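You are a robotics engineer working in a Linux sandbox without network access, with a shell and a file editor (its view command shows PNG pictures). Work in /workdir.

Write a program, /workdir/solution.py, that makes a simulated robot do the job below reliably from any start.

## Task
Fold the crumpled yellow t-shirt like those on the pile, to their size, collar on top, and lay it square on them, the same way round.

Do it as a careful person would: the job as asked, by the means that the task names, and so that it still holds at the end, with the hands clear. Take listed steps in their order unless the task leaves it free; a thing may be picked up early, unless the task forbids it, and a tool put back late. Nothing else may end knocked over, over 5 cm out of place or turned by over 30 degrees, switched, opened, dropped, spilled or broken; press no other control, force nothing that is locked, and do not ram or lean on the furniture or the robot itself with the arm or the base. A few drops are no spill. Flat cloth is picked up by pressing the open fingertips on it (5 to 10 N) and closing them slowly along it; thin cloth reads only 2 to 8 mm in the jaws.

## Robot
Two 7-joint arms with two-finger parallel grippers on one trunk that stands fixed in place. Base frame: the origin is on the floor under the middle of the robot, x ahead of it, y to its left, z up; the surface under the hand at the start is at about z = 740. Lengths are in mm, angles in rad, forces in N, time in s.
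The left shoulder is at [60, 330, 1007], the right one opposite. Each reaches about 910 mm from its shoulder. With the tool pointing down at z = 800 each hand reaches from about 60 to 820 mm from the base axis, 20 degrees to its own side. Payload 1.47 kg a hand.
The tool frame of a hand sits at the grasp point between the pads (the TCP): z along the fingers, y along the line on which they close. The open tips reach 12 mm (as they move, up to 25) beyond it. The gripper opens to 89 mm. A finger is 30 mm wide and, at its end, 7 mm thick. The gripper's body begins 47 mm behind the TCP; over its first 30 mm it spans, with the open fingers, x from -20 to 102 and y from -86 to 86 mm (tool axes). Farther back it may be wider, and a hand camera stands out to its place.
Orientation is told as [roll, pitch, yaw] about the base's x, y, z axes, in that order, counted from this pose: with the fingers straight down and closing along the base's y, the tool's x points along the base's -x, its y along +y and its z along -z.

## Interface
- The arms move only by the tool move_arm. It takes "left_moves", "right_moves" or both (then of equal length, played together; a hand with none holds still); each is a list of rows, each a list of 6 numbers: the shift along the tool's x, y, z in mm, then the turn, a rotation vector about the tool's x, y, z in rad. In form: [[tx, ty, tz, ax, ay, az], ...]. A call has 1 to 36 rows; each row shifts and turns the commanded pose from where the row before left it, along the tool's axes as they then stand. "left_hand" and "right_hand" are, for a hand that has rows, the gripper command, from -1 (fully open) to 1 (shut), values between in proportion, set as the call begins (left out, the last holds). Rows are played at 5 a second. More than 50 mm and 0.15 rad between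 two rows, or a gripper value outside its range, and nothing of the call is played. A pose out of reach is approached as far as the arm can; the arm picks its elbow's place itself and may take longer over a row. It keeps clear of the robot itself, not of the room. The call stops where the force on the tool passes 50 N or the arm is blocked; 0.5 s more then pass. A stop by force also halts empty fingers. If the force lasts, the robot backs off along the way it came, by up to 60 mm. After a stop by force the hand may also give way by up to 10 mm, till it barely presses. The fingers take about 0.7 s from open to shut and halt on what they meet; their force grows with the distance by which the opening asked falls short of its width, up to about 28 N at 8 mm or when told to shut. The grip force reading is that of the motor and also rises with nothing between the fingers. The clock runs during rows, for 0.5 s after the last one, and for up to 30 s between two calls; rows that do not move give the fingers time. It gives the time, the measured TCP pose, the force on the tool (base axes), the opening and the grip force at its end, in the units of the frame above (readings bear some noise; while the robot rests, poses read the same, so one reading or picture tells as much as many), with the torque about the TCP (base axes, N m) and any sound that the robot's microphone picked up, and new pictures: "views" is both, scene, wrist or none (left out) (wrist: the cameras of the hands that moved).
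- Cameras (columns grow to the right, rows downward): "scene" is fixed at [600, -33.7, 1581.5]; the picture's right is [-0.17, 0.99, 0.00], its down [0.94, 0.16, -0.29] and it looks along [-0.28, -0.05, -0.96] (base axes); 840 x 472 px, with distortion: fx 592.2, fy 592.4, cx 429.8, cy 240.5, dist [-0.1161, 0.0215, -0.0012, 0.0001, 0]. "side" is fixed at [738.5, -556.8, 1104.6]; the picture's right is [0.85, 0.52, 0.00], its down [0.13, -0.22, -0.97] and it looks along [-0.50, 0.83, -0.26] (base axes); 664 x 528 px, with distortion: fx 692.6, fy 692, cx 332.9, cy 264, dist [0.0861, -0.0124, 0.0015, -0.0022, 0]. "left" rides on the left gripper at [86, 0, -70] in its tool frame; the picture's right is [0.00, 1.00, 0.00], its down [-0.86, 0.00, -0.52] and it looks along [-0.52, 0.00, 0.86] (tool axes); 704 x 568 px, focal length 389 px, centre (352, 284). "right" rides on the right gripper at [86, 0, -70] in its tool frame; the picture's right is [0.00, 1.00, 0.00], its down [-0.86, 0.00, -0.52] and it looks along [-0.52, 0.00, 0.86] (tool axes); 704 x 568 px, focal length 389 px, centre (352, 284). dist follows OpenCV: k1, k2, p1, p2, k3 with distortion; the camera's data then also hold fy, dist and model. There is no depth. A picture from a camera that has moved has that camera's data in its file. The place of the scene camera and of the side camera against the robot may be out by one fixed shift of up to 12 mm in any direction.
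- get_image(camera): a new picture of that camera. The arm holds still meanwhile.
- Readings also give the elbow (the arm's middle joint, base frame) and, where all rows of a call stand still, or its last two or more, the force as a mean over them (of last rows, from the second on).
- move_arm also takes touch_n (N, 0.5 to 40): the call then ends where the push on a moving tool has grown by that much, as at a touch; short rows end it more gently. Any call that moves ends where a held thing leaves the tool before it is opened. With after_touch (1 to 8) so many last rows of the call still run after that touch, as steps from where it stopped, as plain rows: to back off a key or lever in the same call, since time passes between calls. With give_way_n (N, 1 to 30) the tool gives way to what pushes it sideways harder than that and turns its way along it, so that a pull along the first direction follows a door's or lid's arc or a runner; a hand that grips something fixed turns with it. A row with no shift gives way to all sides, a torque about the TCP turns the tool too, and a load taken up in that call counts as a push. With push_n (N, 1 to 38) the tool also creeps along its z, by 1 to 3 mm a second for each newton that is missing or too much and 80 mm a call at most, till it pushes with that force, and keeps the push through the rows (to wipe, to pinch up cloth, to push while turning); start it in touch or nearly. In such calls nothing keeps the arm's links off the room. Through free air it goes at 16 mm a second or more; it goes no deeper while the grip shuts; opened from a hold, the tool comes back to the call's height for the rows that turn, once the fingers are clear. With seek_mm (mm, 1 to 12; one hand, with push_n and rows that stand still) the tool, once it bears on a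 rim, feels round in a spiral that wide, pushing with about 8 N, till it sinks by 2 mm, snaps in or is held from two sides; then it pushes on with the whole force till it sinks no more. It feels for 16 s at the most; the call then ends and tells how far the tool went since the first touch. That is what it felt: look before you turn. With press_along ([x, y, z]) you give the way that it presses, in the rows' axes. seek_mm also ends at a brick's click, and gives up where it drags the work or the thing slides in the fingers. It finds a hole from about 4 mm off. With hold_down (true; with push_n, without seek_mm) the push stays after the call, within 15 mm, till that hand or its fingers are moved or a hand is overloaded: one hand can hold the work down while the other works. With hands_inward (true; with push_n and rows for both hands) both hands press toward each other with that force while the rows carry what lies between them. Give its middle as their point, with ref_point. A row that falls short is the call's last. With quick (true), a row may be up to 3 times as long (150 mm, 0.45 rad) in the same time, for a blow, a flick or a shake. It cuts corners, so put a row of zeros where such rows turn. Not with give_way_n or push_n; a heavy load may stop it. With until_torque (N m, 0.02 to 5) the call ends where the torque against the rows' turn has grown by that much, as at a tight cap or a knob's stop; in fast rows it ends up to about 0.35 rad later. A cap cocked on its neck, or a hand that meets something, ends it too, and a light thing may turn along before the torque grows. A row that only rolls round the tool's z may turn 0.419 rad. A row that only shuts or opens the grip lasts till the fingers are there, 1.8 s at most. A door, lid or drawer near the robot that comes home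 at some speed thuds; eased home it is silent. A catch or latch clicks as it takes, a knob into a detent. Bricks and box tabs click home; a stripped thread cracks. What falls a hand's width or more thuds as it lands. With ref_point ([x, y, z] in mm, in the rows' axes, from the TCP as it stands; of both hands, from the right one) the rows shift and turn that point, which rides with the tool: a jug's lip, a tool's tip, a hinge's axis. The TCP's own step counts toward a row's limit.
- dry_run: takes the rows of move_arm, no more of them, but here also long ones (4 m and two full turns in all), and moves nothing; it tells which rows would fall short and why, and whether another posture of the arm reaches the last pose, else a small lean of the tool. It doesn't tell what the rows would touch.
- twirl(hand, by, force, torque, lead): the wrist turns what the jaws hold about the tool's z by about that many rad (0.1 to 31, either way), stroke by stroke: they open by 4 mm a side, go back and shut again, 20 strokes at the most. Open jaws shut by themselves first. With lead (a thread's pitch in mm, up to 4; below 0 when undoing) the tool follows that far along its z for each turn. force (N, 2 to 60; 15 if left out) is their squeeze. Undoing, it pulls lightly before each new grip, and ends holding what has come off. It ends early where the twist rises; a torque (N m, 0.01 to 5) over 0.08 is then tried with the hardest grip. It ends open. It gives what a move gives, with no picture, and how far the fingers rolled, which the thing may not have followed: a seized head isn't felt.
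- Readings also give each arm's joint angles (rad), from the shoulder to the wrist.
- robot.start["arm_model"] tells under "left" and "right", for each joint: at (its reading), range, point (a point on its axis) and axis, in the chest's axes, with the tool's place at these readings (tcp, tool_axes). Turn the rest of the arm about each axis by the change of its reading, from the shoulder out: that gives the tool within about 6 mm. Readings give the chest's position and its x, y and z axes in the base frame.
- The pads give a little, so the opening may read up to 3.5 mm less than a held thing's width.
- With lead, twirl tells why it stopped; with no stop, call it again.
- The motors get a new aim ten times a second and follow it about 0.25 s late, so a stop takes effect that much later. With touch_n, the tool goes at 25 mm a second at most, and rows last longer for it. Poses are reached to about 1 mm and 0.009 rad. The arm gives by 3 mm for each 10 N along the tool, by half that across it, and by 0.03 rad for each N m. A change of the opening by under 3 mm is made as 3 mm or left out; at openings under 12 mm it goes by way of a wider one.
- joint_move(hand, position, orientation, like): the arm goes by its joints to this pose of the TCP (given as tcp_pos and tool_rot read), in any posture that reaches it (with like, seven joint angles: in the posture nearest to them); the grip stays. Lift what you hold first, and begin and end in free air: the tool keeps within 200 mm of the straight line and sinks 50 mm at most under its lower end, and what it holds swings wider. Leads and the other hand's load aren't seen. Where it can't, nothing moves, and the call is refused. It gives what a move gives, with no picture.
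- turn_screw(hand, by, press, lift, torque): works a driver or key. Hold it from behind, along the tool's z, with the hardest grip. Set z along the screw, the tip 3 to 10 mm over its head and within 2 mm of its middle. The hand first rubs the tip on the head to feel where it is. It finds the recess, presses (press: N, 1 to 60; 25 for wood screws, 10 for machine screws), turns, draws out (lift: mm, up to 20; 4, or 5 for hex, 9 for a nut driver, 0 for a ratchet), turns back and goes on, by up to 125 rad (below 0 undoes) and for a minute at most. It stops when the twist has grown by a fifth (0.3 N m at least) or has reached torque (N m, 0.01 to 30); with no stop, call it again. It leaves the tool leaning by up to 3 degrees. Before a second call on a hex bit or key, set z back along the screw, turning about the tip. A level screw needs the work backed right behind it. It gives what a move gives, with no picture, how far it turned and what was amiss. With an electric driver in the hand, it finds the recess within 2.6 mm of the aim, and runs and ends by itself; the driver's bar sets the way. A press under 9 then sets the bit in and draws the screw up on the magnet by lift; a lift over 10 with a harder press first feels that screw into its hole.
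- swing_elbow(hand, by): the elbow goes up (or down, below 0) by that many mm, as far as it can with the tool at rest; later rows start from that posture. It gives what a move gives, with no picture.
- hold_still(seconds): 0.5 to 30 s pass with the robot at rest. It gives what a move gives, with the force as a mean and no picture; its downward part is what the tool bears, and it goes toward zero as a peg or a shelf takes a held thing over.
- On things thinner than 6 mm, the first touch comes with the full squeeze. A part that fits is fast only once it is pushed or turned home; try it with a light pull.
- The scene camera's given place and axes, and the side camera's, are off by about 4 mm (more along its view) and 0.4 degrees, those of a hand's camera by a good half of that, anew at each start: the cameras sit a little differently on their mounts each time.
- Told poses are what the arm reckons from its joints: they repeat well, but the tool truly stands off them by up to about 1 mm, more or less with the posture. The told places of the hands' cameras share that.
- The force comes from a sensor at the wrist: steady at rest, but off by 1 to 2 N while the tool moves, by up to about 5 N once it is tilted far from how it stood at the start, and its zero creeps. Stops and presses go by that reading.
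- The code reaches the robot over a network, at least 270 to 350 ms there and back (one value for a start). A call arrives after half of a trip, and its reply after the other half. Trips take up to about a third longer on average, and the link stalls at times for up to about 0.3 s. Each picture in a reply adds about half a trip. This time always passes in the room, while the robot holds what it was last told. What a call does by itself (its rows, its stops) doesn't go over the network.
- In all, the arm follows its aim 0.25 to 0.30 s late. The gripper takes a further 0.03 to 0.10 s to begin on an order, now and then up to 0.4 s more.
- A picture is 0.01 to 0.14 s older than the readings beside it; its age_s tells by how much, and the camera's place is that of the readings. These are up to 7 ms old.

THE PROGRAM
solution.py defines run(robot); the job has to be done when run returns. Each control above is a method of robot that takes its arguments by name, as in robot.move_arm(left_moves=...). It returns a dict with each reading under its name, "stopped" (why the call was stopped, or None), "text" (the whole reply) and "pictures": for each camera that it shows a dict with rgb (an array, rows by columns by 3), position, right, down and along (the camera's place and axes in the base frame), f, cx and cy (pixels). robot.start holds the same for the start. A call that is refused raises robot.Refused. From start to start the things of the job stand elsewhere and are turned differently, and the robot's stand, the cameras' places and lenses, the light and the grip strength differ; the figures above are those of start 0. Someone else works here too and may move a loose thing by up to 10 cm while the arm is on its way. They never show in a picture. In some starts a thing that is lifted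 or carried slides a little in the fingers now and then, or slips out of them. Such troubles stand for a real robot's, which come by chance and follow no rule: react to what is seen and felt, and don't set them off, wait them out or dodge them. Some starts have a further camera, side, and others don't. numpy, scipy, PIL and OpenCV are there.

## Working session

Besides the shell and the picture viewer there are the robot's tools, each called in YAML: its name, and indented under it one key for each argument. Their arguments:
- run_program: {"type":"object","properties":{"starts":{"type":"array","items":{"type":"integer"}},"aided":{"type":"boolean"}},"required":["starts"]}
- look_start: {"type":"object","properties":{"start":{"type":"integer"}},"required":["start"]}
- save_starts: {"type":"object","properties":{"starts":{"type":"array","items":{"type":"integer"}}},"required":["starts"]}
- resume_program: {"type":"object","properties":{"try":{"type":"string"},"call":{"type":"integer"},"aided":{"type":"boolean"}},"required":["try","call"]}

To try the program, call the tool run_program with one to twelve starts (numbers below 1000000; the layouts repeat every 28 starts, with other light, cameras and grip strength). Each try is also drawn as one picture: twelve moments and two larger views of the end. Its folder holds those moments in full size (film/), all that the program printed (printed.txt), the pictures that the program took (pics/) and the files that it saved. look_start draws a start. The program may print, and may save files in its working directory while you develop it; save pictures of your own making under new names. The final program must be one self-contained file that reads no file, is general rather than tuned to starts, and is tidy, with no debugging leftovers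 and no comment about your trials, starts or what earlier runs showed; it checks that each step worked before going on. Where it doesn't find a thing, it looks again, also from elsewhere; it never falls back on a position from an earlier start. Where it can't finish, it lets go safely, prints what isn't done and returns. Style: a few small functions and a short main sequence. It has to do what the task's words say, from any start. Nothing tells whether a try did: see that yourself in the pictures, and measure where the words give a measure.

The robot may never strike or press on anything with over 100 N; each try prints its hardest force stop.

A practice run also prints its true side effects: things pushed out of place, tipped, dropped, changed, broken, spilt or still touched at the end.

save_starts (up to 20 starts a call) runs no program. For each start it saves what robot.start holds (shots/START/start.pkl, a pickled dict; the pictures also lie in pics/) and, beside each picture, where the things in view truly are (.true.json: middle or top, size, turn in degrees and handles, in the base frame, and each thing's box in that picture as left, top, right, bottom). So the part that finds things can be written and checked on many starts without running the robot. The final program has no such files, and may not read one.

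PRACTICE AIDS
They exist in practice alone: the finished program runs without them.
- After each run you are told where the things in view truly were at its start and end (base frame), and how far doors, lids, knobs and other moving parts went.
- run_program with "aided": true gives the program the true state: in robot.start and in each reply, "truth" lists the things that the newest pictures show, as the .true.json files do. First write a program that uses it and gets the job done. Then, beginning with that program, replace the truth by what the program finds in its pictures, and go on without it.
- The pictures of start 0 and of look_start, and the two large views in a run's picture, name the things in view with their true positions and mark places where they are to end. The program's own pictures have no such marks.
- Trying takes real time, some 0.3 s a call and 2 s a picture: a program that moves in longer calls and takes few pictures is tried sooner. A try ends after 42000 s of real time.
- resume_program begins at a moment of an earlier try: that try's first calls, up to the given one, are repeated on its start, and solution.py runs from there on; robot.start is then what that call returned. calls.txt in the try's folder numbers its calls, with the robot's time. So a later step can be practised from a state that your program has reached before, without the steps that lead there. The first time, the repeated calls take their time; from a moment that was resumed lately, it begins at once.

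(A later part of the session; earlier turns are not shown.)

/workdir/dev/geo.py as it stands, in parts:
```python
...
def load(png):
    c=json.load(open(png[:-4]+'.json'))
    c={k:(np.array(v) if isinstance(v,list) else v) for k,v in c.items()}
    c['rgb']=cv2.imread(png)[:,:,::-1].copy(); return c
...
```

```bash
cd /workdir; cat dev/vis2.py; cat dev/e5.py; cat dev/mk.sh
```

```text
CELL = 2.0
GX, GY = np.meshgrid(np.arange(100, 1160, CELL), np.arange(-900, 900, CELL), indexing="ij")
GRID = np.stack([GX, GY], -1).astype(np.float32)
# Half the shirt's outline: mm down from the top of the collar, mm across from the middle.
PATTERN = np.array([(14, 0), (11, 30), (0, 58), (10, 65), (52, 155), (90, 217), (135, 261), (212, 205), (201, 172), (475, 169), (475, 0)], float)
LENGTH = 475

def top_view(pic, z):
    d = np.dstack([GRID, np.full(GX.shape, z, np.float32)]) - np.float32(pic["position"])
    depth = np.maximum(d @ np.float32(pic["along"]), 1)
    u = pic["cx"] + pic["f"] * (d @ np.float32(pic["right"])) / depth
    v = pic["cy"] + pic["f"] * (d @ np.float32(pic["down"])) / depth
    return cv2.remap(cv2.GaussianBlur(pic["rgb"], (0, 0), 0.7), np.float32(u), np.float32(v), cv2.INTER_LINEAR)

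def colours(rgb):
    r, g, b = np.moveaxis(np.log(rgb.astype(np.float32) + 6), -1, 0)
    warm = (r + g) / 2 - b
    return {"yellow": (warm > 0.5) & (g - r < 0.05), "green": (warm > 0.45) & (g - r > 0.15),
            "teal": (g - r > 0.4) & (g - b > -0.03) & (warm < 0.3), "blue": (b - r > 0.12) & (b - g > 0.02)}

def blob(mask, gap=3):
    """largest patch, holes filled"""
    m = cv2.morphologyEx(cv2.medianBlur(np.uint8(mask), 3), cv2.MORPH_CLOSE, np.ones((gap, gap), np.uint8))
    cs = cv2.findContours(m, cv2.RETR_EXTERNAL, cv2.CHAIN_APPROX_NONE)[0]
    out = np.zeros_like(m)
    if cs: cv2.drawContours(out, [max(cs, key=cv2.contourArea)], 0, 1, -1)
    return out > 0

def seen(pics, z):
    return [colours(top_view(p, z)) for c, p in pics.items() if c in HANDS]

def shirt_mask(pics, z=744):
    views = seen(pics, z)
    yellow = np.any([v["yellow"] for v in views], 0); green = np.any([v["green"] for v in views], 0)
    clear = np.any([v["blue"] | v["teal"] for v in views], 0)
    m = blob((yellow | green) & ~clear)
    return m, m & green

def tip(pts, towards, inset=18):
    p = pts[np.argmax(towards)]
    d = p - pts[np.linalg.norm(pts - p, axis=1) < 55].mean(0); d /= np.linalg.norm(d)
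    return p - inset * d, float(np.arctan2(d[1], d[0]))

def find_room(pics):
    views = seen(pics, TABLE + 35)
    teal = blob(np.any([v["teal"] for v in views], 0) & ~np.any([v["blue"] for v in views], 0), 5)
    return cv2.minAreaRect(GRID[teal])

def trace(corners, step=8):
    return np.vstack([np.linspace(a, b, max(1, round(np.linalg.norm(b - a) / step)), endpoint=False) for a, b in zip(corners, corners[1:])])

def place(fit, pts):
    c, s = np.cos(fit[2]), np.sin(fit[2])
    return np.asarray(pts, float) @ np.array([[c, s], [-s, c]]) + fit[:2]

def match(mask, edge, inner):
    """Where a piece of the pattern lies on the outline: (x, y, turn) and each point's miss."""
    m = np.uint8(mask)
    depth = CELL * (cv2.distanceTransform(m, cv2.DIST_L2, 5) - cv2.distanceTransform(1 - m, cv2.DIST_L2, 5))
    def at(p, order=1): return ndimage.map_coordinates(depth, np.moveaxis((p - GRID[0, 0]) / CELL, -1, 0), order=order, mode="nearest")
    rim = GRID[mask & ~ndimage.binary_erosion(mask)][::3]
    tries = []
    for a in np.radians(np.arange(0, 360, 3)):
        turned = place([0, 0, a], np.vstack([edge, inner]))
        for k in (len(edge) // 4, 3 * len(edge) // 4):
            d = at(rim[:, None] + (turned - turned[k]), 0)
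            cost = np.minimum(np.abs(d[:, :len(edge)]), 20).mean(1) + 20 * (d[:, len(edge):] < 0).mean(1)
            tries.append((cost.min(), *(rim[cost.argmin()] - turned[k]), a))
    fits = [optimize.least_squares(lambda f: at(place(f, edge)), t[1:], loss="cauchy", f_scale=3, x_scale=[1, 1, 0.005], diff_step=None) for t in sorted(tries)[:6]]
    best = min(fits, key=lambda f: f.cost)
    return best.x, best.fun

def both(p): return np.vstack([p, p * [1, -1]])

def find_shoulder(mask):
    out = []
    for s in (1, -1):
        edge = trace(np.vstack([PATTERN[3:0:-1] * [1, -1], PATTERN[:8]])) * [1, s]
        f, miss = match(mask, edge, np.array([(60, 0), (80, 100), (140, 190)]) * [1, s])
        out.append((np.minimum(np.abs(miss), 15).mean(), s, f))
    return sorted(out, key=lambda t: t[0])

def find_body(mask, halves=(169, 169)):
    """halves: how far the cloth reaches on the pattern's + and - side"""
    tops, lows = [], []
    for s, half in zip((1, -1), halves):
        v = min(half, 150) - 10
        tops.append(trace(np.vstack([PATTERN[:4], [10 + (v - 65) * 0.467, v]]), 6) * [1, s])
        lows.append(trace(np.array([(230 if half > 150 else 60, half), (LENGTH, half), (LENGTH, 0)], float), 14) * [1, s])
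    f, miss = match(mask, np.vstack(tops + lows), both(np.array([(80., 60), (400, 60)])))
    n = sum(map(len, tops))
    return f, miss[:n], miss[n:]

PILES={0:(491,-438),1:(491,-338),2:(541,-338),3:(491,-538),4:(541,-488),5:(491,-338),6:(541,-338),7:(441,-88),8:(491,-438),9:(441,-488),10:(491,-638),11:(491,-438),12:(441,-338),13:(591,-438),14:(491,-238),15:(491,-438),16:(541,-388),17:(441,-388),18:(491,-638),19:(491,-438),20:(491,-488),21:(441,-188),22:(441,-288),23:(591,-538),24:(441,-388),25:(491,-438),26:(591,-438),27:(641,-288)}
LAY = np.array([(1.0, 1.04), (0.79, 0.93), (0.54, 0.70), (0.29, 0.38), (0.10, 0.11)])

def pinch_pose(h, xy, head, lean=0.0):
    q = fit(h, P(xy[0], xy[1], TABLE + 8, head, lean), 12, (4,))
    q[2] += 15 * abs(np.sin(q[4]))
    return q

def pinch(b, pose, width=40, push=6):
    b.go(**{h: [fit(h, q + UP(80)), q] for h, q in pose.items()}, grip=width, what='to pinch')
    if GHOST: return
    b.still(pose, 3, push_n=push, what='press')
    b.still(pose, 1, push_n=push, grip=0, what='shut')

def release(b, hands, width=30, back=45):
    b.still(hands, 1, grip=width, what='open')
    out = {h: b.pose[h] - back * np.r_[frame(b.pose[h])[1][:, 2], 0, 0, 0] for h in hands}
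    b.go(**{h: [fit(h, q), fit(h, q + UP(60))] for h, q in out.items()}, what='up')

class Hold:
    """Both hands on one taut line of the cloth."""
    def __init__(s, b, straighten=False):
        s.b = b; s.measure()
        s.offs = {h: b.pose[h][3] - s.angle for h in HANDS}
        if straighten: s.offs = {h: near_to(0, o, PI) for h, o in s.offs.items()}
        s.lean = {h: 0 if straighten else b.pose[h][4] for h in HANDS}
    def measure(s):
        l, r = (s.b.pose[h][:2] for h in HANDS)
        s.mid, s.width, s.angle = (l + r) / 2, np.linalg.norm(l - r), near_to(ang(l - r), PI / 2)
    def at(s, mid, z, angle=None, tilt=0.0):
        angle = s.angle if angle is None else angle
        return {h: fit(h, P(*(mid + SIDE[h] * s.width / 2 * U(angle)), TABLE + z, angle + s.offs[h], s.lean[h], -tilt * np.cos(s.offs[h]))) for h in HANDS}
    def go(s, stations, **kw):
        poses = [s.at(*t) for t in stations]
        return s.b.go(**{h: [p[h] for p in poses] for h in HANDS}, **kw)
    def stretch(s, guess):
        b = s.b
        if GHOST: s.width = guess; return
        b.go(**{h: b.pose[h] + np.r_[SIDE[h] * 130 * U(s.angle), 0, 0, 0, 0] for h in HANDS}, step=5, touch_n=3, what='stretch')
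        s.measure(); s.width -= 5; log('width', s.width)

def spread(b, start, end, drop, guess, tilt):
    hold = Hold(b, True); hold.width = min(hold.width, guess - 40)
    b.go(**{h: [fit(h, b.pose[h] + UP(70)), q] for h, q in hold.at(start, drop * 1.04, PI / 2).items()}, what='lift')
    hold.measure(); hold.stretch(guess); b.snap('hang')
    hold.go([(end + t * (start - end), z * drop, PI / 2, tilt * (1 - t)) for t, z in LAY] + [(end, 14, PI / 2, tilt)], step=40, what='lay')
    return hold.width

def outline(b, c, name, hands=HANDS, apart=150):
    rep = look(b, c, name, hands, apart)
    if GHOST: return None, None
    m, g = shirt_mask(rep['pictures']); log('area', m.sum() * 4, 'green', g.sum() * 4)
    return m, g

def line_pinch(b, p, q, width, push=6, heads=(-PI / 2, PI / 2), lean=(0, 0)):
    a = ang(p - q)
    pinch(b, {h: pinch_pose(h, xy, near_to(a, ref, PI), l) for h, xy, ref, l in zip(HANDS, (p, q), heads, lean)}, width, push)

def fold_side(b, body, s, half, drag, tilt, width, sweep):
    p, q = place(body, [(10 + (half - 65) * 0.467 + 17, s * half), (LENGTH - 17, s * half)])
    line_pinch(b, p, q, width)
    hold = Hold(b); hold.width += 3
    out = s * U(body[2] + PI / 2); t = -tilt * np.sign(out @ U(hold.angle - PI / 2)); m = hold.mid
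    hold.go([(m - 30 * out, 75, None, 0), (m - 110 * out, 160, None, t / 2), (m - 185 * out, 165, None, t)], step=35, rest=1, what='fold up'); b.snap('tent')
    hold.go([(m - 140 * out, 140, None, t), (m - 75 * out, 70, None, t), (m - 30 * out, 24, None, t), (m + (drag - 8) * out, 17, None, t)], step=25, what='fold down')
    if sweep:
        b.still(HANDS, 1, grip=26, what='open')
        hold.go([(m + (drag + 45) * out, 15, None, t), (m + (drag + 55) * out, 90, None, t)], step=25, what='sweep')
    else: release(b, HANDS)

def run(robot):
    global TABLE
    b = Bot(robot); k = ORDER.index(START) if START in ORDER else START
    keep = k % 2; tilt = (0.0, 0.35, 0.65)[k % 3]; width = (26, 40)[k // 6 % 2]; sweep = k // 3 % 2; peel = k // 2 % 2; turned = k % 4 == 3
    log('variant', dict(keep=keep, tilt=tilt, width=width, sweep=sweep, peel=peel, turned=turned))
    m, _ = shirt_mask(robot.start['pictures'])
    rep = look(b, (520, GRID[m].mean(0)[1] - 100), 'start')
    if GHOST:
        pile = np.array(PILES[START % 28], float); TABLE = 830; pts = GRID[m]; first = np.array(b.truth['yellow']['own_corners'][3][:2]), 1.5
    else:
        rect = find_room(rep['pictures']); pile = np.array(rect[0]); log(rect)
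        pts = GRID[shirt_mask(rep['pictures'])[0]]; first = tip(pts, np.linalg.norm(pts - pts.mean(0), axis=1))
    near = pile[0] - 251; yc = float(np.clip(0, pile[1] + 410, pile[1] + 550))
    b.go(right=P(380, min(yc - 330, -250), 1100, 0.8, 0.2))
    pinch(b, {'left': pinch_pose('left', first[0], near_to(first[1], 0))})
    p0, p1 = np.array([max(near + 70, 310), yc - 60]), np.array([min(near + 600, 860), yc + 260]); a = ang(p1 - p0)
    b.go(left=[b.pose['left'] + UP(100), fit('left', P(*p0, 740 + 600, 0, 1.0))], rest=2, what='lift')
    b.go(left=[fit('left', P(*(p0 + t * (p1 - p0)), 740 + z, a * t, 1.0)) for t, z in ((0.33, 560), (0.66, 490), (1, 400))], step=40, what='drag')
    m, _ = outline(b, p1 - 330 * U(a), 'tail', ['right'], 120)
    tail = (p1 - 330 * U(a), a + PI) if GHOST else tip(GRID[m], np.linalg.norm(GRID[m] - p1, axis=1))
    pinch(b, {'right': pinch_pose('right', tail[0], near_to(tail[1], 0.8, PI))})
    x1 = max(near + 70, 310)
    spread(b, np.array([min(x1 + 400, 740), yc]), np.array([x1, yc]), 350, 560, 0.1)
    free = ['left'] if keep else HANDS
    release(b, free)
    m, g = outline(b, (x1 + 150, yc), 'diag', free, 30 if keep else 150)
    if GHOST: p, q = np.array([x1 + 290, yc]), np.array([x1, yc - 270])
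    else:
        (miss, s, body), other = find_shoulder(m); log('shoulder', miss, s, body, other[0])
        if miss > 5: return
        p = place(body, (70, s * 152)); pts = GRID[m]; q = tip(pts, pts @ [-0.5, -1])[0]
    if keep: pinch(b, {'left': pinch_pose('left', p, near_to(ang(p - b.pose['right'][:2]), -PI / 2, PI))})
    else: line_pinch(b, p, q, 40, heads=(-2.2, 0.9))
    x1 = max(near + 400, 690)
    spread(b, np.array([max(x1 - 470, 270), yc - 15]), np.array([x1, yc - 15]), 420, 395, 0)
    release(b, HANDS)
    c = (x1 - 170, yc)
    m, g = outline(b, c, 'flat')
    if GHOST: body = np.array([x1 - 155, yc + 240, -PI / 2])
    else:
        body, top, low = find_body(m); log('body', body, np.abs(top).mean(), np.abs(low).mean())
        if np.abs(top).mean() > 12 or abs(np.sin(body[2]) + 1) > 0.1: return
    drag = float(np.clip(body[0] - 103 - max(near + 50, 330), 0, 110))
    fold_side(b, body, -1, 103, drag, tilt, width, sweep)
    m, g = outline(b, (c[0] - drag, yc), 'fold1')
    body[:2] -= (drag + 8) * U(body[2] + PI / 2)
    if not GHOST:
        body, top, low = find_body(m, (169, 105)); log('body', body, np.abs(top).mean(), np.abs(low).mean())
    fold_side(b, body, 1, 103, 0, min(tilt, 0.55), width, sweep)
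    m, g = outline(b, (c[0] - drag, yc), 'fold2')
    u0, v0, v1 = LENGTH / 2, -105, 105
    if not GHOST:
        body, top, low = find_body(m, (105, 105)); log('body', body, np.abs(top).mean(), np.abs(low).mean())
        u, v = (GRID[m] - body[:2]) @ U(body[2]), (GRID[m] - body[:2]) @ U(body[2] + PI / 2)
        u0 = (np.percentile(u, 0.2) + np.percentile(u, 99)) / 2; v0, v1 = np.percentile(v[np.abs(u - u0) < 15], [0.5, 99.5]); log('spine', u0, v0, v1)
    p, q = place(body, [(u0, v0 + 17), (u0, v1 - 17)])
    line_pinch(b, p, q, width + 10, 7, (0, 0), (0.35, 0))
    hold = Hold(b); hold.width += 3; up = -U(body[2]); m0 = hold.mid; TOP = 41 - 60 * GHOST
    shift = 200 * up * peel if peel else 0 * up
    hold.go([(m0 + 0.2 * shift, 90, None), (m0 + 0.6 * shift, 190, None), (m0 + shift, 260, None)], step=30, rest=2, what='spine up'); b.snap('spine')
    end = pile + [-108, 0]; turn = 0.8 * turned
    def station(t, z, tl=0.0):
        a = turn * min(1, t * 1.3); corner = end + [0, hold.width / 2] + 260 * t * U(turn)
        return corner - hold.width / 2 * U(PI / 2 + a), TOP + z, PI / 2 + a, tl
    hold.go([station(1, 262)], step=30, turn=0.11, rest=3, what='carry'); b.snap('carry'); b.snap('carry2', 'scene')
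    hold.go([station(t, z * 232, tilt * 0.6 * (1 - t)) for t, z in LAY] + [station(0, 24, tilt * 0.6)], step=25, what='lay on')
    release(b, HANDS, 36)
    b.go(left=P(400, max(pile[1] + 450, 50), 1100, -PI / 2, 0.3))
    look(b, pile, 'end', ['right'], 0); b.snap('end')

ORDER = [0, 1, 2, 5, 6, 8, 11, 12, 16, 17, 19, 24]
#!/bin/bash
cat /workdir/dev/lib2.py /workdir/dev/vis2.py $1 > /workdir/solution.py
if [ "$2" = ghost ]; then echo "GHOST = True" >> /workdir/solution.py; fi
```

View /workdir/start0/pics/000_scene.png

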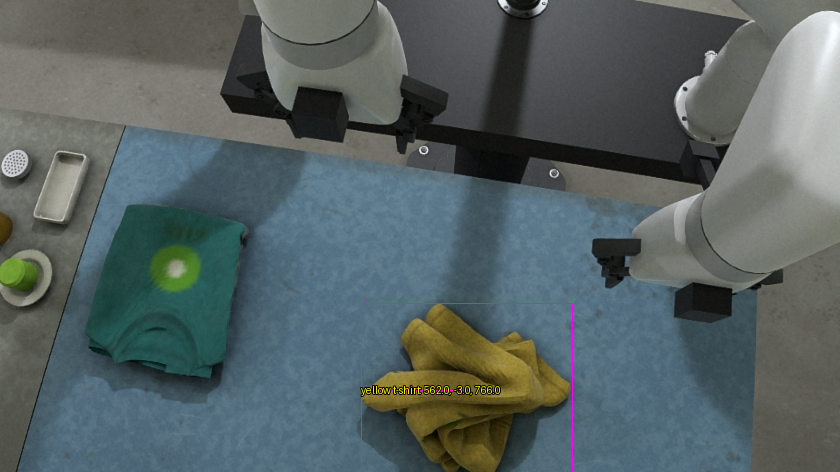

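```bash
cd /workdir; cut -c1-330 runs/007_start0/log.txt | head -90
```

```text
variant {'keep': 0, 'tilt': 0.0, 'width': 26, 'sweep': 0, 'peel': 0, 'turned': False}
[1] look start t=3.8 real=3 | l [520, 101, 1212] [-1.57, 0.33, 0.0] F[-0.2, -0.4, -0.1] o88.9 J[0.545, 0.169, -0.316, 1.115, 0.382, 1.766, -1.237] | r [520, -300, 1212] [1.57, 0.33, 0.0] F[-0.1, 0.3, -0.3] o88.9 J[0.525, 0.155, -0.794, 1.136, 0.463, 1.95, -1.676]
[2]  t=6.1 real=5 | r [380, -330, 1100] [0.8, 0.2, 0.0] F[-0.1, 0.8, -0.3] o88.9 J[0.438, -0.705, -0.36, 2.194, -0.106, 1.459, -0.653]
[3] to pinch t=13.0 real=12 | l [540, 141, 838] [1.5, 0.0, 0.0] F[-0.2, 0.1, -0.3] o39.5 J[0.651, 0.286, -0.293, 2.007, 0.112, 0.86, 1.799]
[4] lift t=18.3 real=16 | l [310, -60, 1340] [0.0, 1.0, 0.0] F[-0.2, -0.1, -0.2] o39.5 J[1.168, -0.164, 0.305, 1.461, -0.951, 1.639, 1.3]
[5] drag t=23.1 real=21 | l [840, 260, 1140] [0.54, 1.0, 0.0] F[-0.2, 0.0, -0.5] o39.5 J[0.527, 0.602, -0.457, 1.138, -0.588, 0.763, 1.075]
[6] look tail t=26.5 real=24 | r [552, -88, 1206] [1.57, 0.35, -0.01] F[-0.1, 0.1, 0.0] o88.9 J[0.597, 0.316, -0.459, 0.951, 0.489, 1.803, -1.267]
[7] to pinch t=30.6 real=28 | r [557, 89, 838] [0.54, 0.0, 0.0] F[0.2, 0.4, 0.0] o40.3 J[1.005, 0.775, -0.459, 1.293, 0.346, 1.15, -0.024]
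[8] lift t=33.4 real=30 | l [825, 250, 1208] [0.65, 0.9, -0.06] F[-0.3, -0.2, -0.2] o39.5 J[0.4, 0.871, -0.414, 0.407, -0.33, 1.264, 0.908] | r [578, 56, 946] [0.68, 0.01, -0.06] F[0.1, 0.1, -0.1] o40.3 J[0.953, 0.674, -0.469, 1.148, 0.234, 1.36, -0.147]
      ! left hand out of reach, approached as far as the arm can: row 4 (row 4: the arm is stretched; short by 4.0 mm and 0.035 rad)
[9] lay t=34.8 real=32 | l [823, 251, 1207] [0.66, 0.89, -0.06] F[-0.1, -0.1, -0.2] o39.5 J[0.396, 0.871, -0.415, 0.4, -0.319, 1.276, 0.911] | r [588, 30, 965] [0.75, 0.02, -0.09] F[0.1, 0.2, 0.5] o40.3 J[0.935, 0.623, -0.475, 1.182, 0.192, 1.36, -0.246]
      ! left hand out of reach, approached as far as the arm can: row 1 (row 1: the arm is stretched; short by 6.0 mm and 0.087 rad)
[10] open t=36.1 real=33 | l [823, 251, 1207] [0.66, 0.89, -0.06] F[-0.2, -0.1, -0.2] o29.6 J[0.396, 0.871, -0.415, 0.4, -0.319, 1.276, 0.911] | r [588, 30, 965] [0.75, 0.02, -0.09] F[-0.1, 0.5, 0.5] o30.4 J[0.935, 0.623, -0.475, 1.18, 0.192, 1.36, -0.246]
[11] up t=38.1 real=34 | l [794, 231, 1295] [0.66, 1.12, -0.21] F[-0.4, 0.2, 0.2] o29.6 J[0.642, 0.543, -0.529, 0.89, -0.604, 0.998, 1.215] | r [585, 32, 1070] [0.75, 0.09, -0.1] F[0.0, 0.1, 0.6] o30.4 J[0.895, 0.59, -0.463, 0.935, 0.176, 1.555, -0.229]
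[12] look diag t=43.5 real=38 | l [460, 201, 1212] [-1.57, 0.33, 0.0] F[-0.3, -0.2, -0.1] o88.9 J[0.672, -0.154, -0.496, 1.454, 0.253, 1.756, -1.342] | r [460, -201, 1212] [1.57, 0.33, 0.0] F[-0.1, 0.2, 0.2] o88.9 J[0.787, -0.162, -0.597, 1.454, 0.243, 1.754, -1.321]
[13] to pinch t=47.4 real=42 | l [600, 0, 838] [-2.39, 0.0, 0.0] F[0.0, -0.1, -0.2] o39.3 J[0.81, 0.682, -0.358, 1.419, 0.248, 1.082, -1.983] | r [310, -270, 838] [0.75, 0.0, 0.0] F[0.1, 0.2, 0.2] o40.3 J[0.473, -0.646, -0.257, 2.904, -0.197, 0.881, -0.353]
[14] lift t=50.9 real=44 | l [270, 162, 1267] [-1.57, 0.0, 0.0] F[-0.1, -0.3, -0.4] o39.3 J[1.002, -0.407, -0.18, 1.435, -0.091, 2.103, -0.778] | r [270, -192, 1267] [1.57, 0.0, -0.0] F[0.2, 0.1, 0.1] o40.3 J[0.803, -0.445, -0.119, 1.459, -0.056, 2.119, -0.904]
[15] lay t=56.4 real=49 | l [690, 182, 844] [-1.57, 0.0, -0.0] F[0.0, 0.0, -0.2] o39.3 J[0.583, 0.764, -0.522, 1.318, 0.382, 1.155, -1.539] | r [690, -212, 844] [1.57, 0.0, 0.0] F[-0.1, 0.5, 0.5] o40.3 J[0.49, 0.719, -0.436, 1.361, 0.311, 1.131, -1.552]
[16] open t=58.5 real=51 | l [690, 182, 844] [-1.57, 0.0, -0.0] F[0.1, 0.0, -0.1] o30.4 J[0.583, 0.764, -0.522, 1.318, 0.382, 1.155, -1.539] | r [690, -212, 844] [1.57, 0.0, 0.0] F[-0.1, 0.5, 0.7] o30.4 J[0.489, 0.721, -0.435, 1.361, 0.312, 1.129, -1.553]
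[17] up t=60.9 real=53 | l [690, 182, 949] [-1.57, 0.0, 0.0] F[-0.2, -0.1, -0.4] o30.4 J[0.532, 0.707, -0.513, 1.094, 0.328, 1.415, -1.496] | r [690, -212, 949] [1.57, 0.0, 0.0] F[-0.1, 0.3, 0.4] o30.4 J[0.452, 0.658, -0.431, 1.152, 0.262, 1.388, -1.515]
[18] look flat t=63.2 real=55 | l [520, 201, 1212] [-1.57, 0.33, 0.0] F[0.1, 0.0, -0.4] o88.9 J[0.534, 0.099, -0.51, 1.197, 0.393, 1.826, -1.435] | r [520, -201, 1212] [1.57, 0.33, 0.0] F[0.7, 0.3, 0.3] o88.9 J[0.478, 0.094, -0.445, 1.197, 0.384, 1.826, -1.428]
[19] to pinch t=66.8 real=58 | l [432, 195, 838] [-1.57, 0.0, 0.0] F[0.0, 0.0, -0.2] o26.0 J[0.693, -0.091, -0.344, 2.464, -0.042, 0.764, -1.19] | r [432, -218, 838] [1.57, 0.0, 0.0] F[0.2, 0.0, 0.4] o26.0 J[0.59, -0.119, -0.295, 2.492, -0.045, 0.766, -1.239]
[20] fold up t=69.9 real=60 | l [617, 197, 995] [-1.57, 0.0, 0.0] F[-0.3, -0.2, -0.5] o26.0 J[0.585, 0.363, -0.44, 1.457, 0.157, 1.36, -1.433] | r [617, -220, 995] [1.57, 0.0, -0.0] F[0.2, 0.2, 0.3] o26.0 J[0.468, 0.326, -0.332, 1.491, 0.112, 1.346, -1.443]
[21] fold down t=73.9 real=64 | l [338, 197, 847] [-1.57, 0.0, 0.0] F[-0.4, -0.1, -0.3] o26.0 J[0.723, -0.433, -0.283, 2.738, -0.161, 0.824, -0.997] | r [338, -220, 847] [1.57, 0.0, -0.0] F[0.0, 0.0, 0.3] o26.0 J[0.597, -0.469, -0.225, 2.77, -0.133, 0.836, -1.084]
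[22] open t=75.1 real=65 | l [338, 197, 847] [-1.57, 0.0, 0.0] F[-0.1, -0.3, -0.3] o29.9 J[0.723, -0.429, -0.283, 2.738, -0.159, 0.824, -0.998] | r [338, -220, 847] [1.57, 0.0, -0.0] F[0.4, 0.2, 0.4] o29.9 J[0.599, -0.468, -0.227, 2.768, -0.133, 0.838, -1.084]
[23] up t=76.9 real=67 | l [338, 197, 952] [-1.57, 0.0, 0.0] F[0.0, -0.2, -0.2] o29.9 J[0.716, -0.588, -0.229, 2.529, -0.136, 1.19, -0.995] | r [338, -220, 952] [1.57, 0.0, 0.0] F[-0.2, 0.8, 0.4] o29.9 J[0.597, -0.621, -0.183, 2.553, -0.11, 1.204, -1.082]
[24] look fold1 t=79.9 real=69 | l [418, 201, 1212] [-1.57, 0.33, 0.0] F[0.2, -0.2, -0.2] o88.9 J[0.789, -0.333, -0.497, 1.606, 0.161, 1.724, -1.23] | r [418, -201, 1212] [1.57, 0.33, 0.0] F[0.4, 0.2, 0.4] o88.4 J[0.656, -0.304, -0.405, 1.592, 0.199, 1.742, -1.265]
[25] to pinch t=82.7 real=71 | l [528, 195, 838] [-1.57, 0.0, 0.0] F[0.1, 0.0, 0.0] o26.0 J[0.775, 0.222, -0.515, 2.122, 0.148, 0.834, -1.4] | r [528, -218, 838] [1.57, 0.0, 0.0] F[0.6, 0.4, 1.0] o25.5 J[0.579, 0.18, -0.353, 2.15, 0.089, 0.827, -1.398]
[26] fold up t=86.6 real=75 | l [343, 197, 995] [-1.57, 0.0, -0.0] F[0.0, -0.3, 0.0] o26.0 J[0.824, -0.602, -0.302, 2.405, -0.173, 1.321, -0.956] | r [343, -220, 995] [1.57, 0.0, 0.0] F[-0.1, 0.3, 0.3] o25.5 J[0.679, -0.625, -0.237, 2.426, -0.138, 1.332, -1.054]
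[27] fold down t=90.6 real=78 | l [520, 197, 847] [-1.57, 0.0, -0.0] F[0.0, -0.1, -0.2] o26.0 J[0.777, 0.173, -0.508, 2.15, 0.113, 0.846, -1.372] | r [520, -220, 847] [1.57, 0.0, 0.0] F[-0.2, 0.2, 0.4] o25.5 J[0.646, 0.136, -0.417, 2.178, 0.079, 0.843, -1.391]
[28] open t=92.5 real=80 | l [520, 197, 847] [-1.57, 0.0, -0.0] F[-0.1, 0.0, -0.3] o29.9 J[0.777, 0.173, -0.508, 2.15, 0.113, 0.846, -1.372] | r [520, -220, 847] [1.57, 0.0, 0.0] F[-0.2, 0.1, 0.1] o29.6 J[0.646, 0.143, -0.417, 2.175, 0.082, 0.841, -1.393]
[29] up t=94.1 real=81 | l [520, 197, 952] [-1.57, 0.0, 0.0] F[-0.3, -0.3, -0.5] o29.9 J[0.775, 0.03, -0.497, 1.984, 0.017, 1.133, -1.302] | r [520, -220, 952] [1.57, 0.0, 0.0] F[0.4, 0.4, 0.5] o29.6 J[0.641, 0.0, -0.403, 2.012, 0.003, 1.131, -1.335]
[30] look fold2 t=96.4 real=83 | l [418, 201, 1212] [-1.57, 0.33, 0.0] F[0.1, -0.2, -0.6] o88.9 J[0.813, -0.337, -0.51, 1.607, 0.15, 1.723, -1.218] | r [418, -201, 1212] [1.57, 0.33, 0.0] F[0.7, 0.7, 0.6] o88.9 J[0.693, -0.311, -0.435, 1.595, 0.192, 1.74, -1.25]
[31] to pinch t=100.9 real=87 | l [337, 2, 843] [0.0, 0.35, 0.0] F[-0.1, -0.3, -0.2] o35.9 J[0.23, -0.129, 0.745, 2.541, -0.4, 0.532, 1.306] | r [513, 2, 838] [0.0, 0.0, 0.0] F[0.1, 0.2, 0.6] o35.9 J[0.693, 0.414, -0.065, 1.808, 0.037, 0.922, 0.613]
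[32] spine up t=104.3 real=89 | l [336, 3, 1090] [0.0, 0.35, 0.0] F[-0.1, -0.1, -0.5] o35.9 J[0.367, -0.421, 0.538, 2.058, -0.061, 1.227, 0.901] | r [514, 2, 1090] [0.0, 0.0, 0.0] F[0.0, 0.5, 0.4] o35.9 J[0.668, 0.344, -0.052, 1.173, 0.021, 1.625, 0.621]
[33] carry t=110.2 real=94 | l [643, -348, 1073] [-1.57, 1.02, 0.79] F[0.0, 0.1, -0.3] o35.9 J[0.375, 1.234, 1.152, 0.822, -0.906, 0.326, -1.018] | r [643, -528, 1073] [-1.57, 0.02, 0.05] F[0.0, 0.0, 0.7] o35.9 J[-0.012, 0.56, -0.552, 0.977, 0.29, 1.628, 1.108]
[34] lay on t=115.2 real=99 | l [383, -348, 835] [-1.57, 0.35, 0.0] F[0.2, -0.2, -0.2] o35.9 J[0.578, 1.08, 0.911, 1.148, -0.766, 0.918, -0.166] | r [383, -528, 835] [-1.57, 0.0, 0.0] F[0.4, 0.2, 0.9] o35.9 J[0.077, -0.178, -0.628, 2.534, -0.154, 0.761, 1.141]
[35] open t=116.4 real=100 | l [383, -348, 835] [-1.57, 0.35, 0.0] F[0.1, 0.0, -0.3] o35.9 J[0.576, 1.082, 0.911, 1.148, -0.764, 0.918, -0.166] | r [383, -528, 835] [-1.57, 0.0, 0.0] F[0.4, 0.3, 0.8] o35.9 J[0.077, -0.178, -0.628, 2.534, -0.154, 0.763, 1.141]
[36] up t=117.9 real=101 | l [383, -333, 937] [-1.57, 0.35, 0.0] F[0.1, -0.1, -0.1] o35.9 J[0.534, 0.946, 1.004, 1.112, -0.7, 1.093, -0.192] | r [383, -528, 940] [-1.57, 0.0, 0.0] F[0.2, 0.5, 0.4] o35.9 J[0.077, -0.374, -0.571, 2.36, -0.222, 1.114, 1.211]
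[37]  t=120.7 real=104 | l [400, 50, 1100] [-1.57, 0.3, 0.0] F[-0.4, -0.1, 0.1] o35.9 J[-1.148, 0.74, 2.162, 1.93, -0.463, 1.393, -0.48]
[38] look end t=127.6 real=109 | r [488, -483, 1208] [1.57, 0.32, -0.01] F[0.0, -0.1, 0.3] o88.9 J[1.778, -0.525, -1.676, 0.981, -0.232, 2.056, -1.602]
```

```bash
cd /workdir; python3 -c "
import pickle,json
s=pickle.load(open('shots/0/start.pkl','rb'))
print(s.keys()); print(json.dumps(s['arm_model'],default=str)[:3000])
"; cat dev/show.py dev/zoom.py dev/mont.py dev/geo.py
```

```text
dict_keys(['stopped', 'text', 't', 'left_tcp_pos', 'left_tool_rot', 'left_ft_force', 'left_torque', 'left_opening', 'left_gripper_force', 'left_joint angles', 'left_elbow', 'right_tcp_pos', 'right_tool_rot', 'right_ft_force', 'right_torque', 'right_opening', 'right_gripper_force', 'right_joint angles', 'right_elbow', 'chest position', 'chest axes', 'pictures', 'arm_model'])
{"left": {"at": [0.68993, -0.23614, -0.24138, 2.1382, -0.05917, 1.23342, -2.66774], "range": [[-3.05433, 3.05433], [-2.02458, 2.05949], [-3.05433, 3.05433], [-0.05236, 3.15905], [-3.05433, 3.05433], [-1.65806, 3.10669], [-3.05433, 3.05433]], "point": [[60.0, 330.0, 0.0], [60.0, 330.0, 0.0], [7.1, 373.6, 284.9], [53.3, 351.8, 296.8], [365.7, 196.5, 256.5], [365.7, 196.5, 256.5], [433.3, 161.7, 159.5]], "axis": [[0.0, 0.0, -1.0], [0.6365, 0.7713, 0.0], [0.1805, -0.149, -0.9722], [0.4387, 0.8969, -0.056], [-0.8394, 0.4312, 0.3308], [0.4569, 0.8895, -0.0002], [-0.0001, 0.0003, 1.0]], "slides": [false, false, false, false, false, false, false], "tcp": [433.3, 161.7, 9.7], "tool_axes": [[-1.0, 0.0007, -0.0001], [0.0007, 1.0, -0.0003], [0.0001, -0.0003, -1.0]]}, "right": {"at": [1.00897, -0.46688, -0.35832, 2.08514, -0.15743, 1.49819, -2.44364], "range": [[-3.05433, 3.05433], [-2.02458, 2.05949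], [-3.05433, 3.05433], [-0.05236, 3.15905], [-3.05433, 3.05433], [-1.65806, 3.10669], [-3.05433, 3.05433]], "point": [[60.0, -330.0, 0.0], [60.0, -330.0, 0.0], [-10.3, -441.6, 261.7], [28.7, -414.2, 283.8], [302.6, -200.6, 335.3], [302.6, -200.6, 335.3], [360.7, -151.6, 238.3]], "axis": [[0.0, 0.0, 1.0], [-0.8463, 0.5328, 0.0], [-0.2398, -0.3809, 0.893], [-0.6257, 0.764, 0.1578], [0.7642, 0.6409, -0.0725], [-0.6425, 0.7663, 0.0015], [-0.001, 0.0012, -1.0]], "slides": [false, false, false, false, false, false, false], "tcp": [360.6, -151.5, 88.5], "tool_axes": [[-1.0, 0.0002, 0.001], [0.0002, 1.0, 0.0012], [-0.001, 0.0012, -1.0]]}}
import sys,glob,os,re
sys.path.insert(0,'/workdir/dev')
from geo import *
from mont import mont
def mosaic(d,x,y,s=1.0,z=743):
    pics=[p for c,p in d['pictures'].items() if c in('left','right')]
    acc=None
    X,Y=np.meshgrid(np.arange(x[1],x[0],-s),np.arange(y[1],y[0],-s),indexing='ij')
    best=np.full(X.shape,-1e9); out=np.zeros(X.shape+(3,),np.uint8)
    for p in pics:
        uv=project(p,np.stack([X,Y,np.full_like(X,z)],-1)).astype(np.float32)
        im=cv2.remap(p['rgb'],uv[...,0],uv[...,1],cv2.INTER_LINEAR)
        ok=(uv[...,0]>0)&(uv[...,0]<703)&(uv[...,1]>0)&(uv[...,1]<567)
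        fing=(uv[...,1]>345)&(abs(uv[...,0]-352)>135)
        sc=np.where(ok,-np.hypot(X-p['position'][0],Y-p['position'][1])-2000*fing,-1e9)
        m=sc>best; out[m]=im[m]; best=np.maximum(best,sc)
    return out
def lp(f):
    d=pickle.load(open(f,'rb'))
    for p in d['pictures'].values():
        if p['rgb'].ndim<3: p['rgb']=cv2.imdecode(p['rgb'],1)
    return d
def panel(f,s=1.6):
    d=lp(f)
    if not any(c in d['pictures'] for c in('left','right')):
        return list(d['pictures'].values())[0]['rgb'][:,:,::-1].copy()
    st=int(re.search(r'start(\d+)',f).group(1))%28
    px,py=PILE[st]; x=(px-290,px+370); y=(py-130,py+800)
    im=grid(mosaic(d,x,y,s),x,y,s)
    t=(d.get('truth') or {}).get('yellow')
    if t:
        for i,p in enumerate(t['own_corners']+[t['neck']]):
            c=(int((y[1]-p[1])/s),int((x[1]-p[0])/s)); cv2.circle(im,c,3,(255,0,255),-1); cv2.putText(im,'AB12N'[i],c,0,0.5,(255,0,255),1)
    return im[:,:,::-1].copy()
PILE={0:(491,-438),1:(491,-338),2:(541,-338),3:(491,-538),4:(541,-488),5:(491,-338),6:(541,-338),7:(441,-88),8:(491,-438),9:(441,-488),10:(491,-638),11:(491,-438),12:(441,-338),13:(591,-438),14:(491,-238),15:(491,-438),16:(541,-388),17:(441,-388),18:(491,-638),19:(491,-438),20:(491,-488),21:(441,-188),22:(441,-288),23:(591,-538),24:(441,-388),25:(491,-438),26:(591,-438),27:(641,-288)}
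if __name__=='__main__':
    fs=sys.argv[4:]
    mont([panel(f) for f in fs],sys.argv[1],int(sys.argv[2]),int(sys.argv[3]),[f.replace('runs/','')[:-4] for f in fs])
import sys
sys.path.insert(0,'/workdir/dev')
from show import *
def zoom(f,half=300,s=1.0,z=745):
    d=lp(f)
    if not any(c in d['pictures'] for c in('left','right')): return list(d['pictures'].values())[0]['rgb'][:,:,::-1].copy()
    t=d['truth']['yellow']; c=t['centre']
    if c[2]>785: z=805
    x=(c[0]-half,c[0]+half); y=(c[1]-half,c[1]+half)
    p=min([p for k,p in d['pictures'].items() if k in('left','right')],key=lambda p:abs(p['position'][1]-c[1]))
    im=mosaic(d,x,y,s,z) if half>200 else ortho(p,z,x,y,s)
    im=np.clip(im*(170/np.percentile(im[...,0],97)*1.25),0,255).astype(np.uint8)
    im=grid(im,x,y,s)
    for i,p in enumerate(t['own_corners']+[t['neck']]):
        q=(int((y[1]-p[1])/s),int((x[1]-p[0])/s)); cv2.circle(im,q,2,(255,0,255),-1); cv2.putText(im,'AB12N'[i],q,0,0.5,(255,0,255),1)
    cv2.putText(im,f"top {t['top_z']:.0f} open {t['lies_open']}",(5,im.shape[0]-6),0,0.5/s**.5,(255,255,255),1)
    return im[:,:,::-1].copy()
if __name__=='__main__':
    half=int(sys.argv[4]); w=int(sys.argv[3]); fs=sys.argv[5:]
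    mont([zoom(f,half,2*half/w) for f in fs],sys.argv[1],int(sys.argv[2]),w,[f.replace('runs/','')[:-4] for f in fs])
import sys,cv2,numpy as np
def mont(files,out,cols=4,w=480,labels=None):
    ims=[]
    for i,f in enumerate(files):
        im=cv2.imread(f) if isinstance(f,str) else f
        h=int(im.shape[0]*w/im.shape[1])
        im=cv2.resize(im,(w,h),interpolation=cv2.INTER_AREA)
        lab=labels[i] if labels else (f if isinstance(f,str) else str(i))
        cv2.putText(im,str(lab)[-40:],(4,16),cv2.FONT_HERSHEY_SIMPLEX,0.5,(0,0,255),1,cv2.LINE_AA)
        ims.append(im)
    H=max(i.shape[0] for i in ims)
    ims=[np.pad(i,((0,H-i.shape[0]),(0,0),(0,0))) for i in ims]
    while len(ims)%cols: ims.append(np.zeros_like(ims[0]))
    cv2.imwrite(out,np.vstack([np.hstack(ims[i:i+cols]) for i in range(0,len(ims),cols)]))
if __name__=='__main__':
    mont(sys.argv[4:],sys.argv[1],int(sys.argv[2]),int(sys.argv[3]))
import numpy as np, cv2, json, pickle
def load(png):
    c=json.load(open(png[:-4]+'.json'))
    c={k:(np.array(v) if isinstance(v,list) else v) for k,v in c.items()}
    c['rgb']=cv2.imread(png)[:,:,::-1].copy(); return c
def project(c,P):
    d=np.asarray(P,float)-c['position']; z=d@c['along']
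    zz=np.where(z>1,z,np.nan)
    x=d@c['right']/zz; y=d@c['down']/zz
    if 'dist' in c:
        k1,k2,p1,p2,k3=c['dist']; r=x*x+y*y; g=1+k1*r+k2*r*r+k3*r**3
        g=np.where(r<1.2,g,np.nan)
        x,y=x*g+2*p1*x*y+p2*(r+2*x*x), y*g+p1*(r+2*y*y)+2*p2*x*y
    return np.nan_to_num(np.stack([c['cx']+c['f']*x,c['cy']+c.get('fy',c['f'])*y],-1),nan=-99)
def ortho(c,z=742,x=(150,1100),y=(-800,600),s=1.0):
    # rows: x decreasing (far at top); cols: y decreasing (left at left)
    X,Y=np.meshgrid(np.arange(x[1],x[0],-s),np.arange(y[1],y[0],-s),indexing='ij')
    uv=project(c,np.stack([X,Y,np.full_like(X,z)],-1)).astype(np.float32)
    return cv2.remap(c['rgb'],uv[...,0],uv[...,1],cv2.INTER_LINEAR)
def grid(im,x,y,s=1.0,d=100):
    im=im.copy()
    for v in range(int(np.ceil(x[0]/d))*d,int(x[1]),d):
        r=int((x[1]-v)/s); cv2.line(im,(0,r),(12,r),(255,0,0),1); cv2.putText(im,str(v),(14,r+4),0,0.4,(255,0,0),1)
        for w in range(int(np.ceil(y[0]/d))*d,int(y[1]),d): cv2.circle(im,(int((y[1]-w)/s),r),1,(255,0,0),-1)
    for w in range(int(np.ceil(y[0]/d))*d,int(y[1]),d):
        c=int((y[1]-w)/s); cv2.line(im,(c,0),(c,12),(255,0,0),1); cv2.putText(im,str(w),(c-12,24),0,0.4,(255,0,0),1)
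    return im
```

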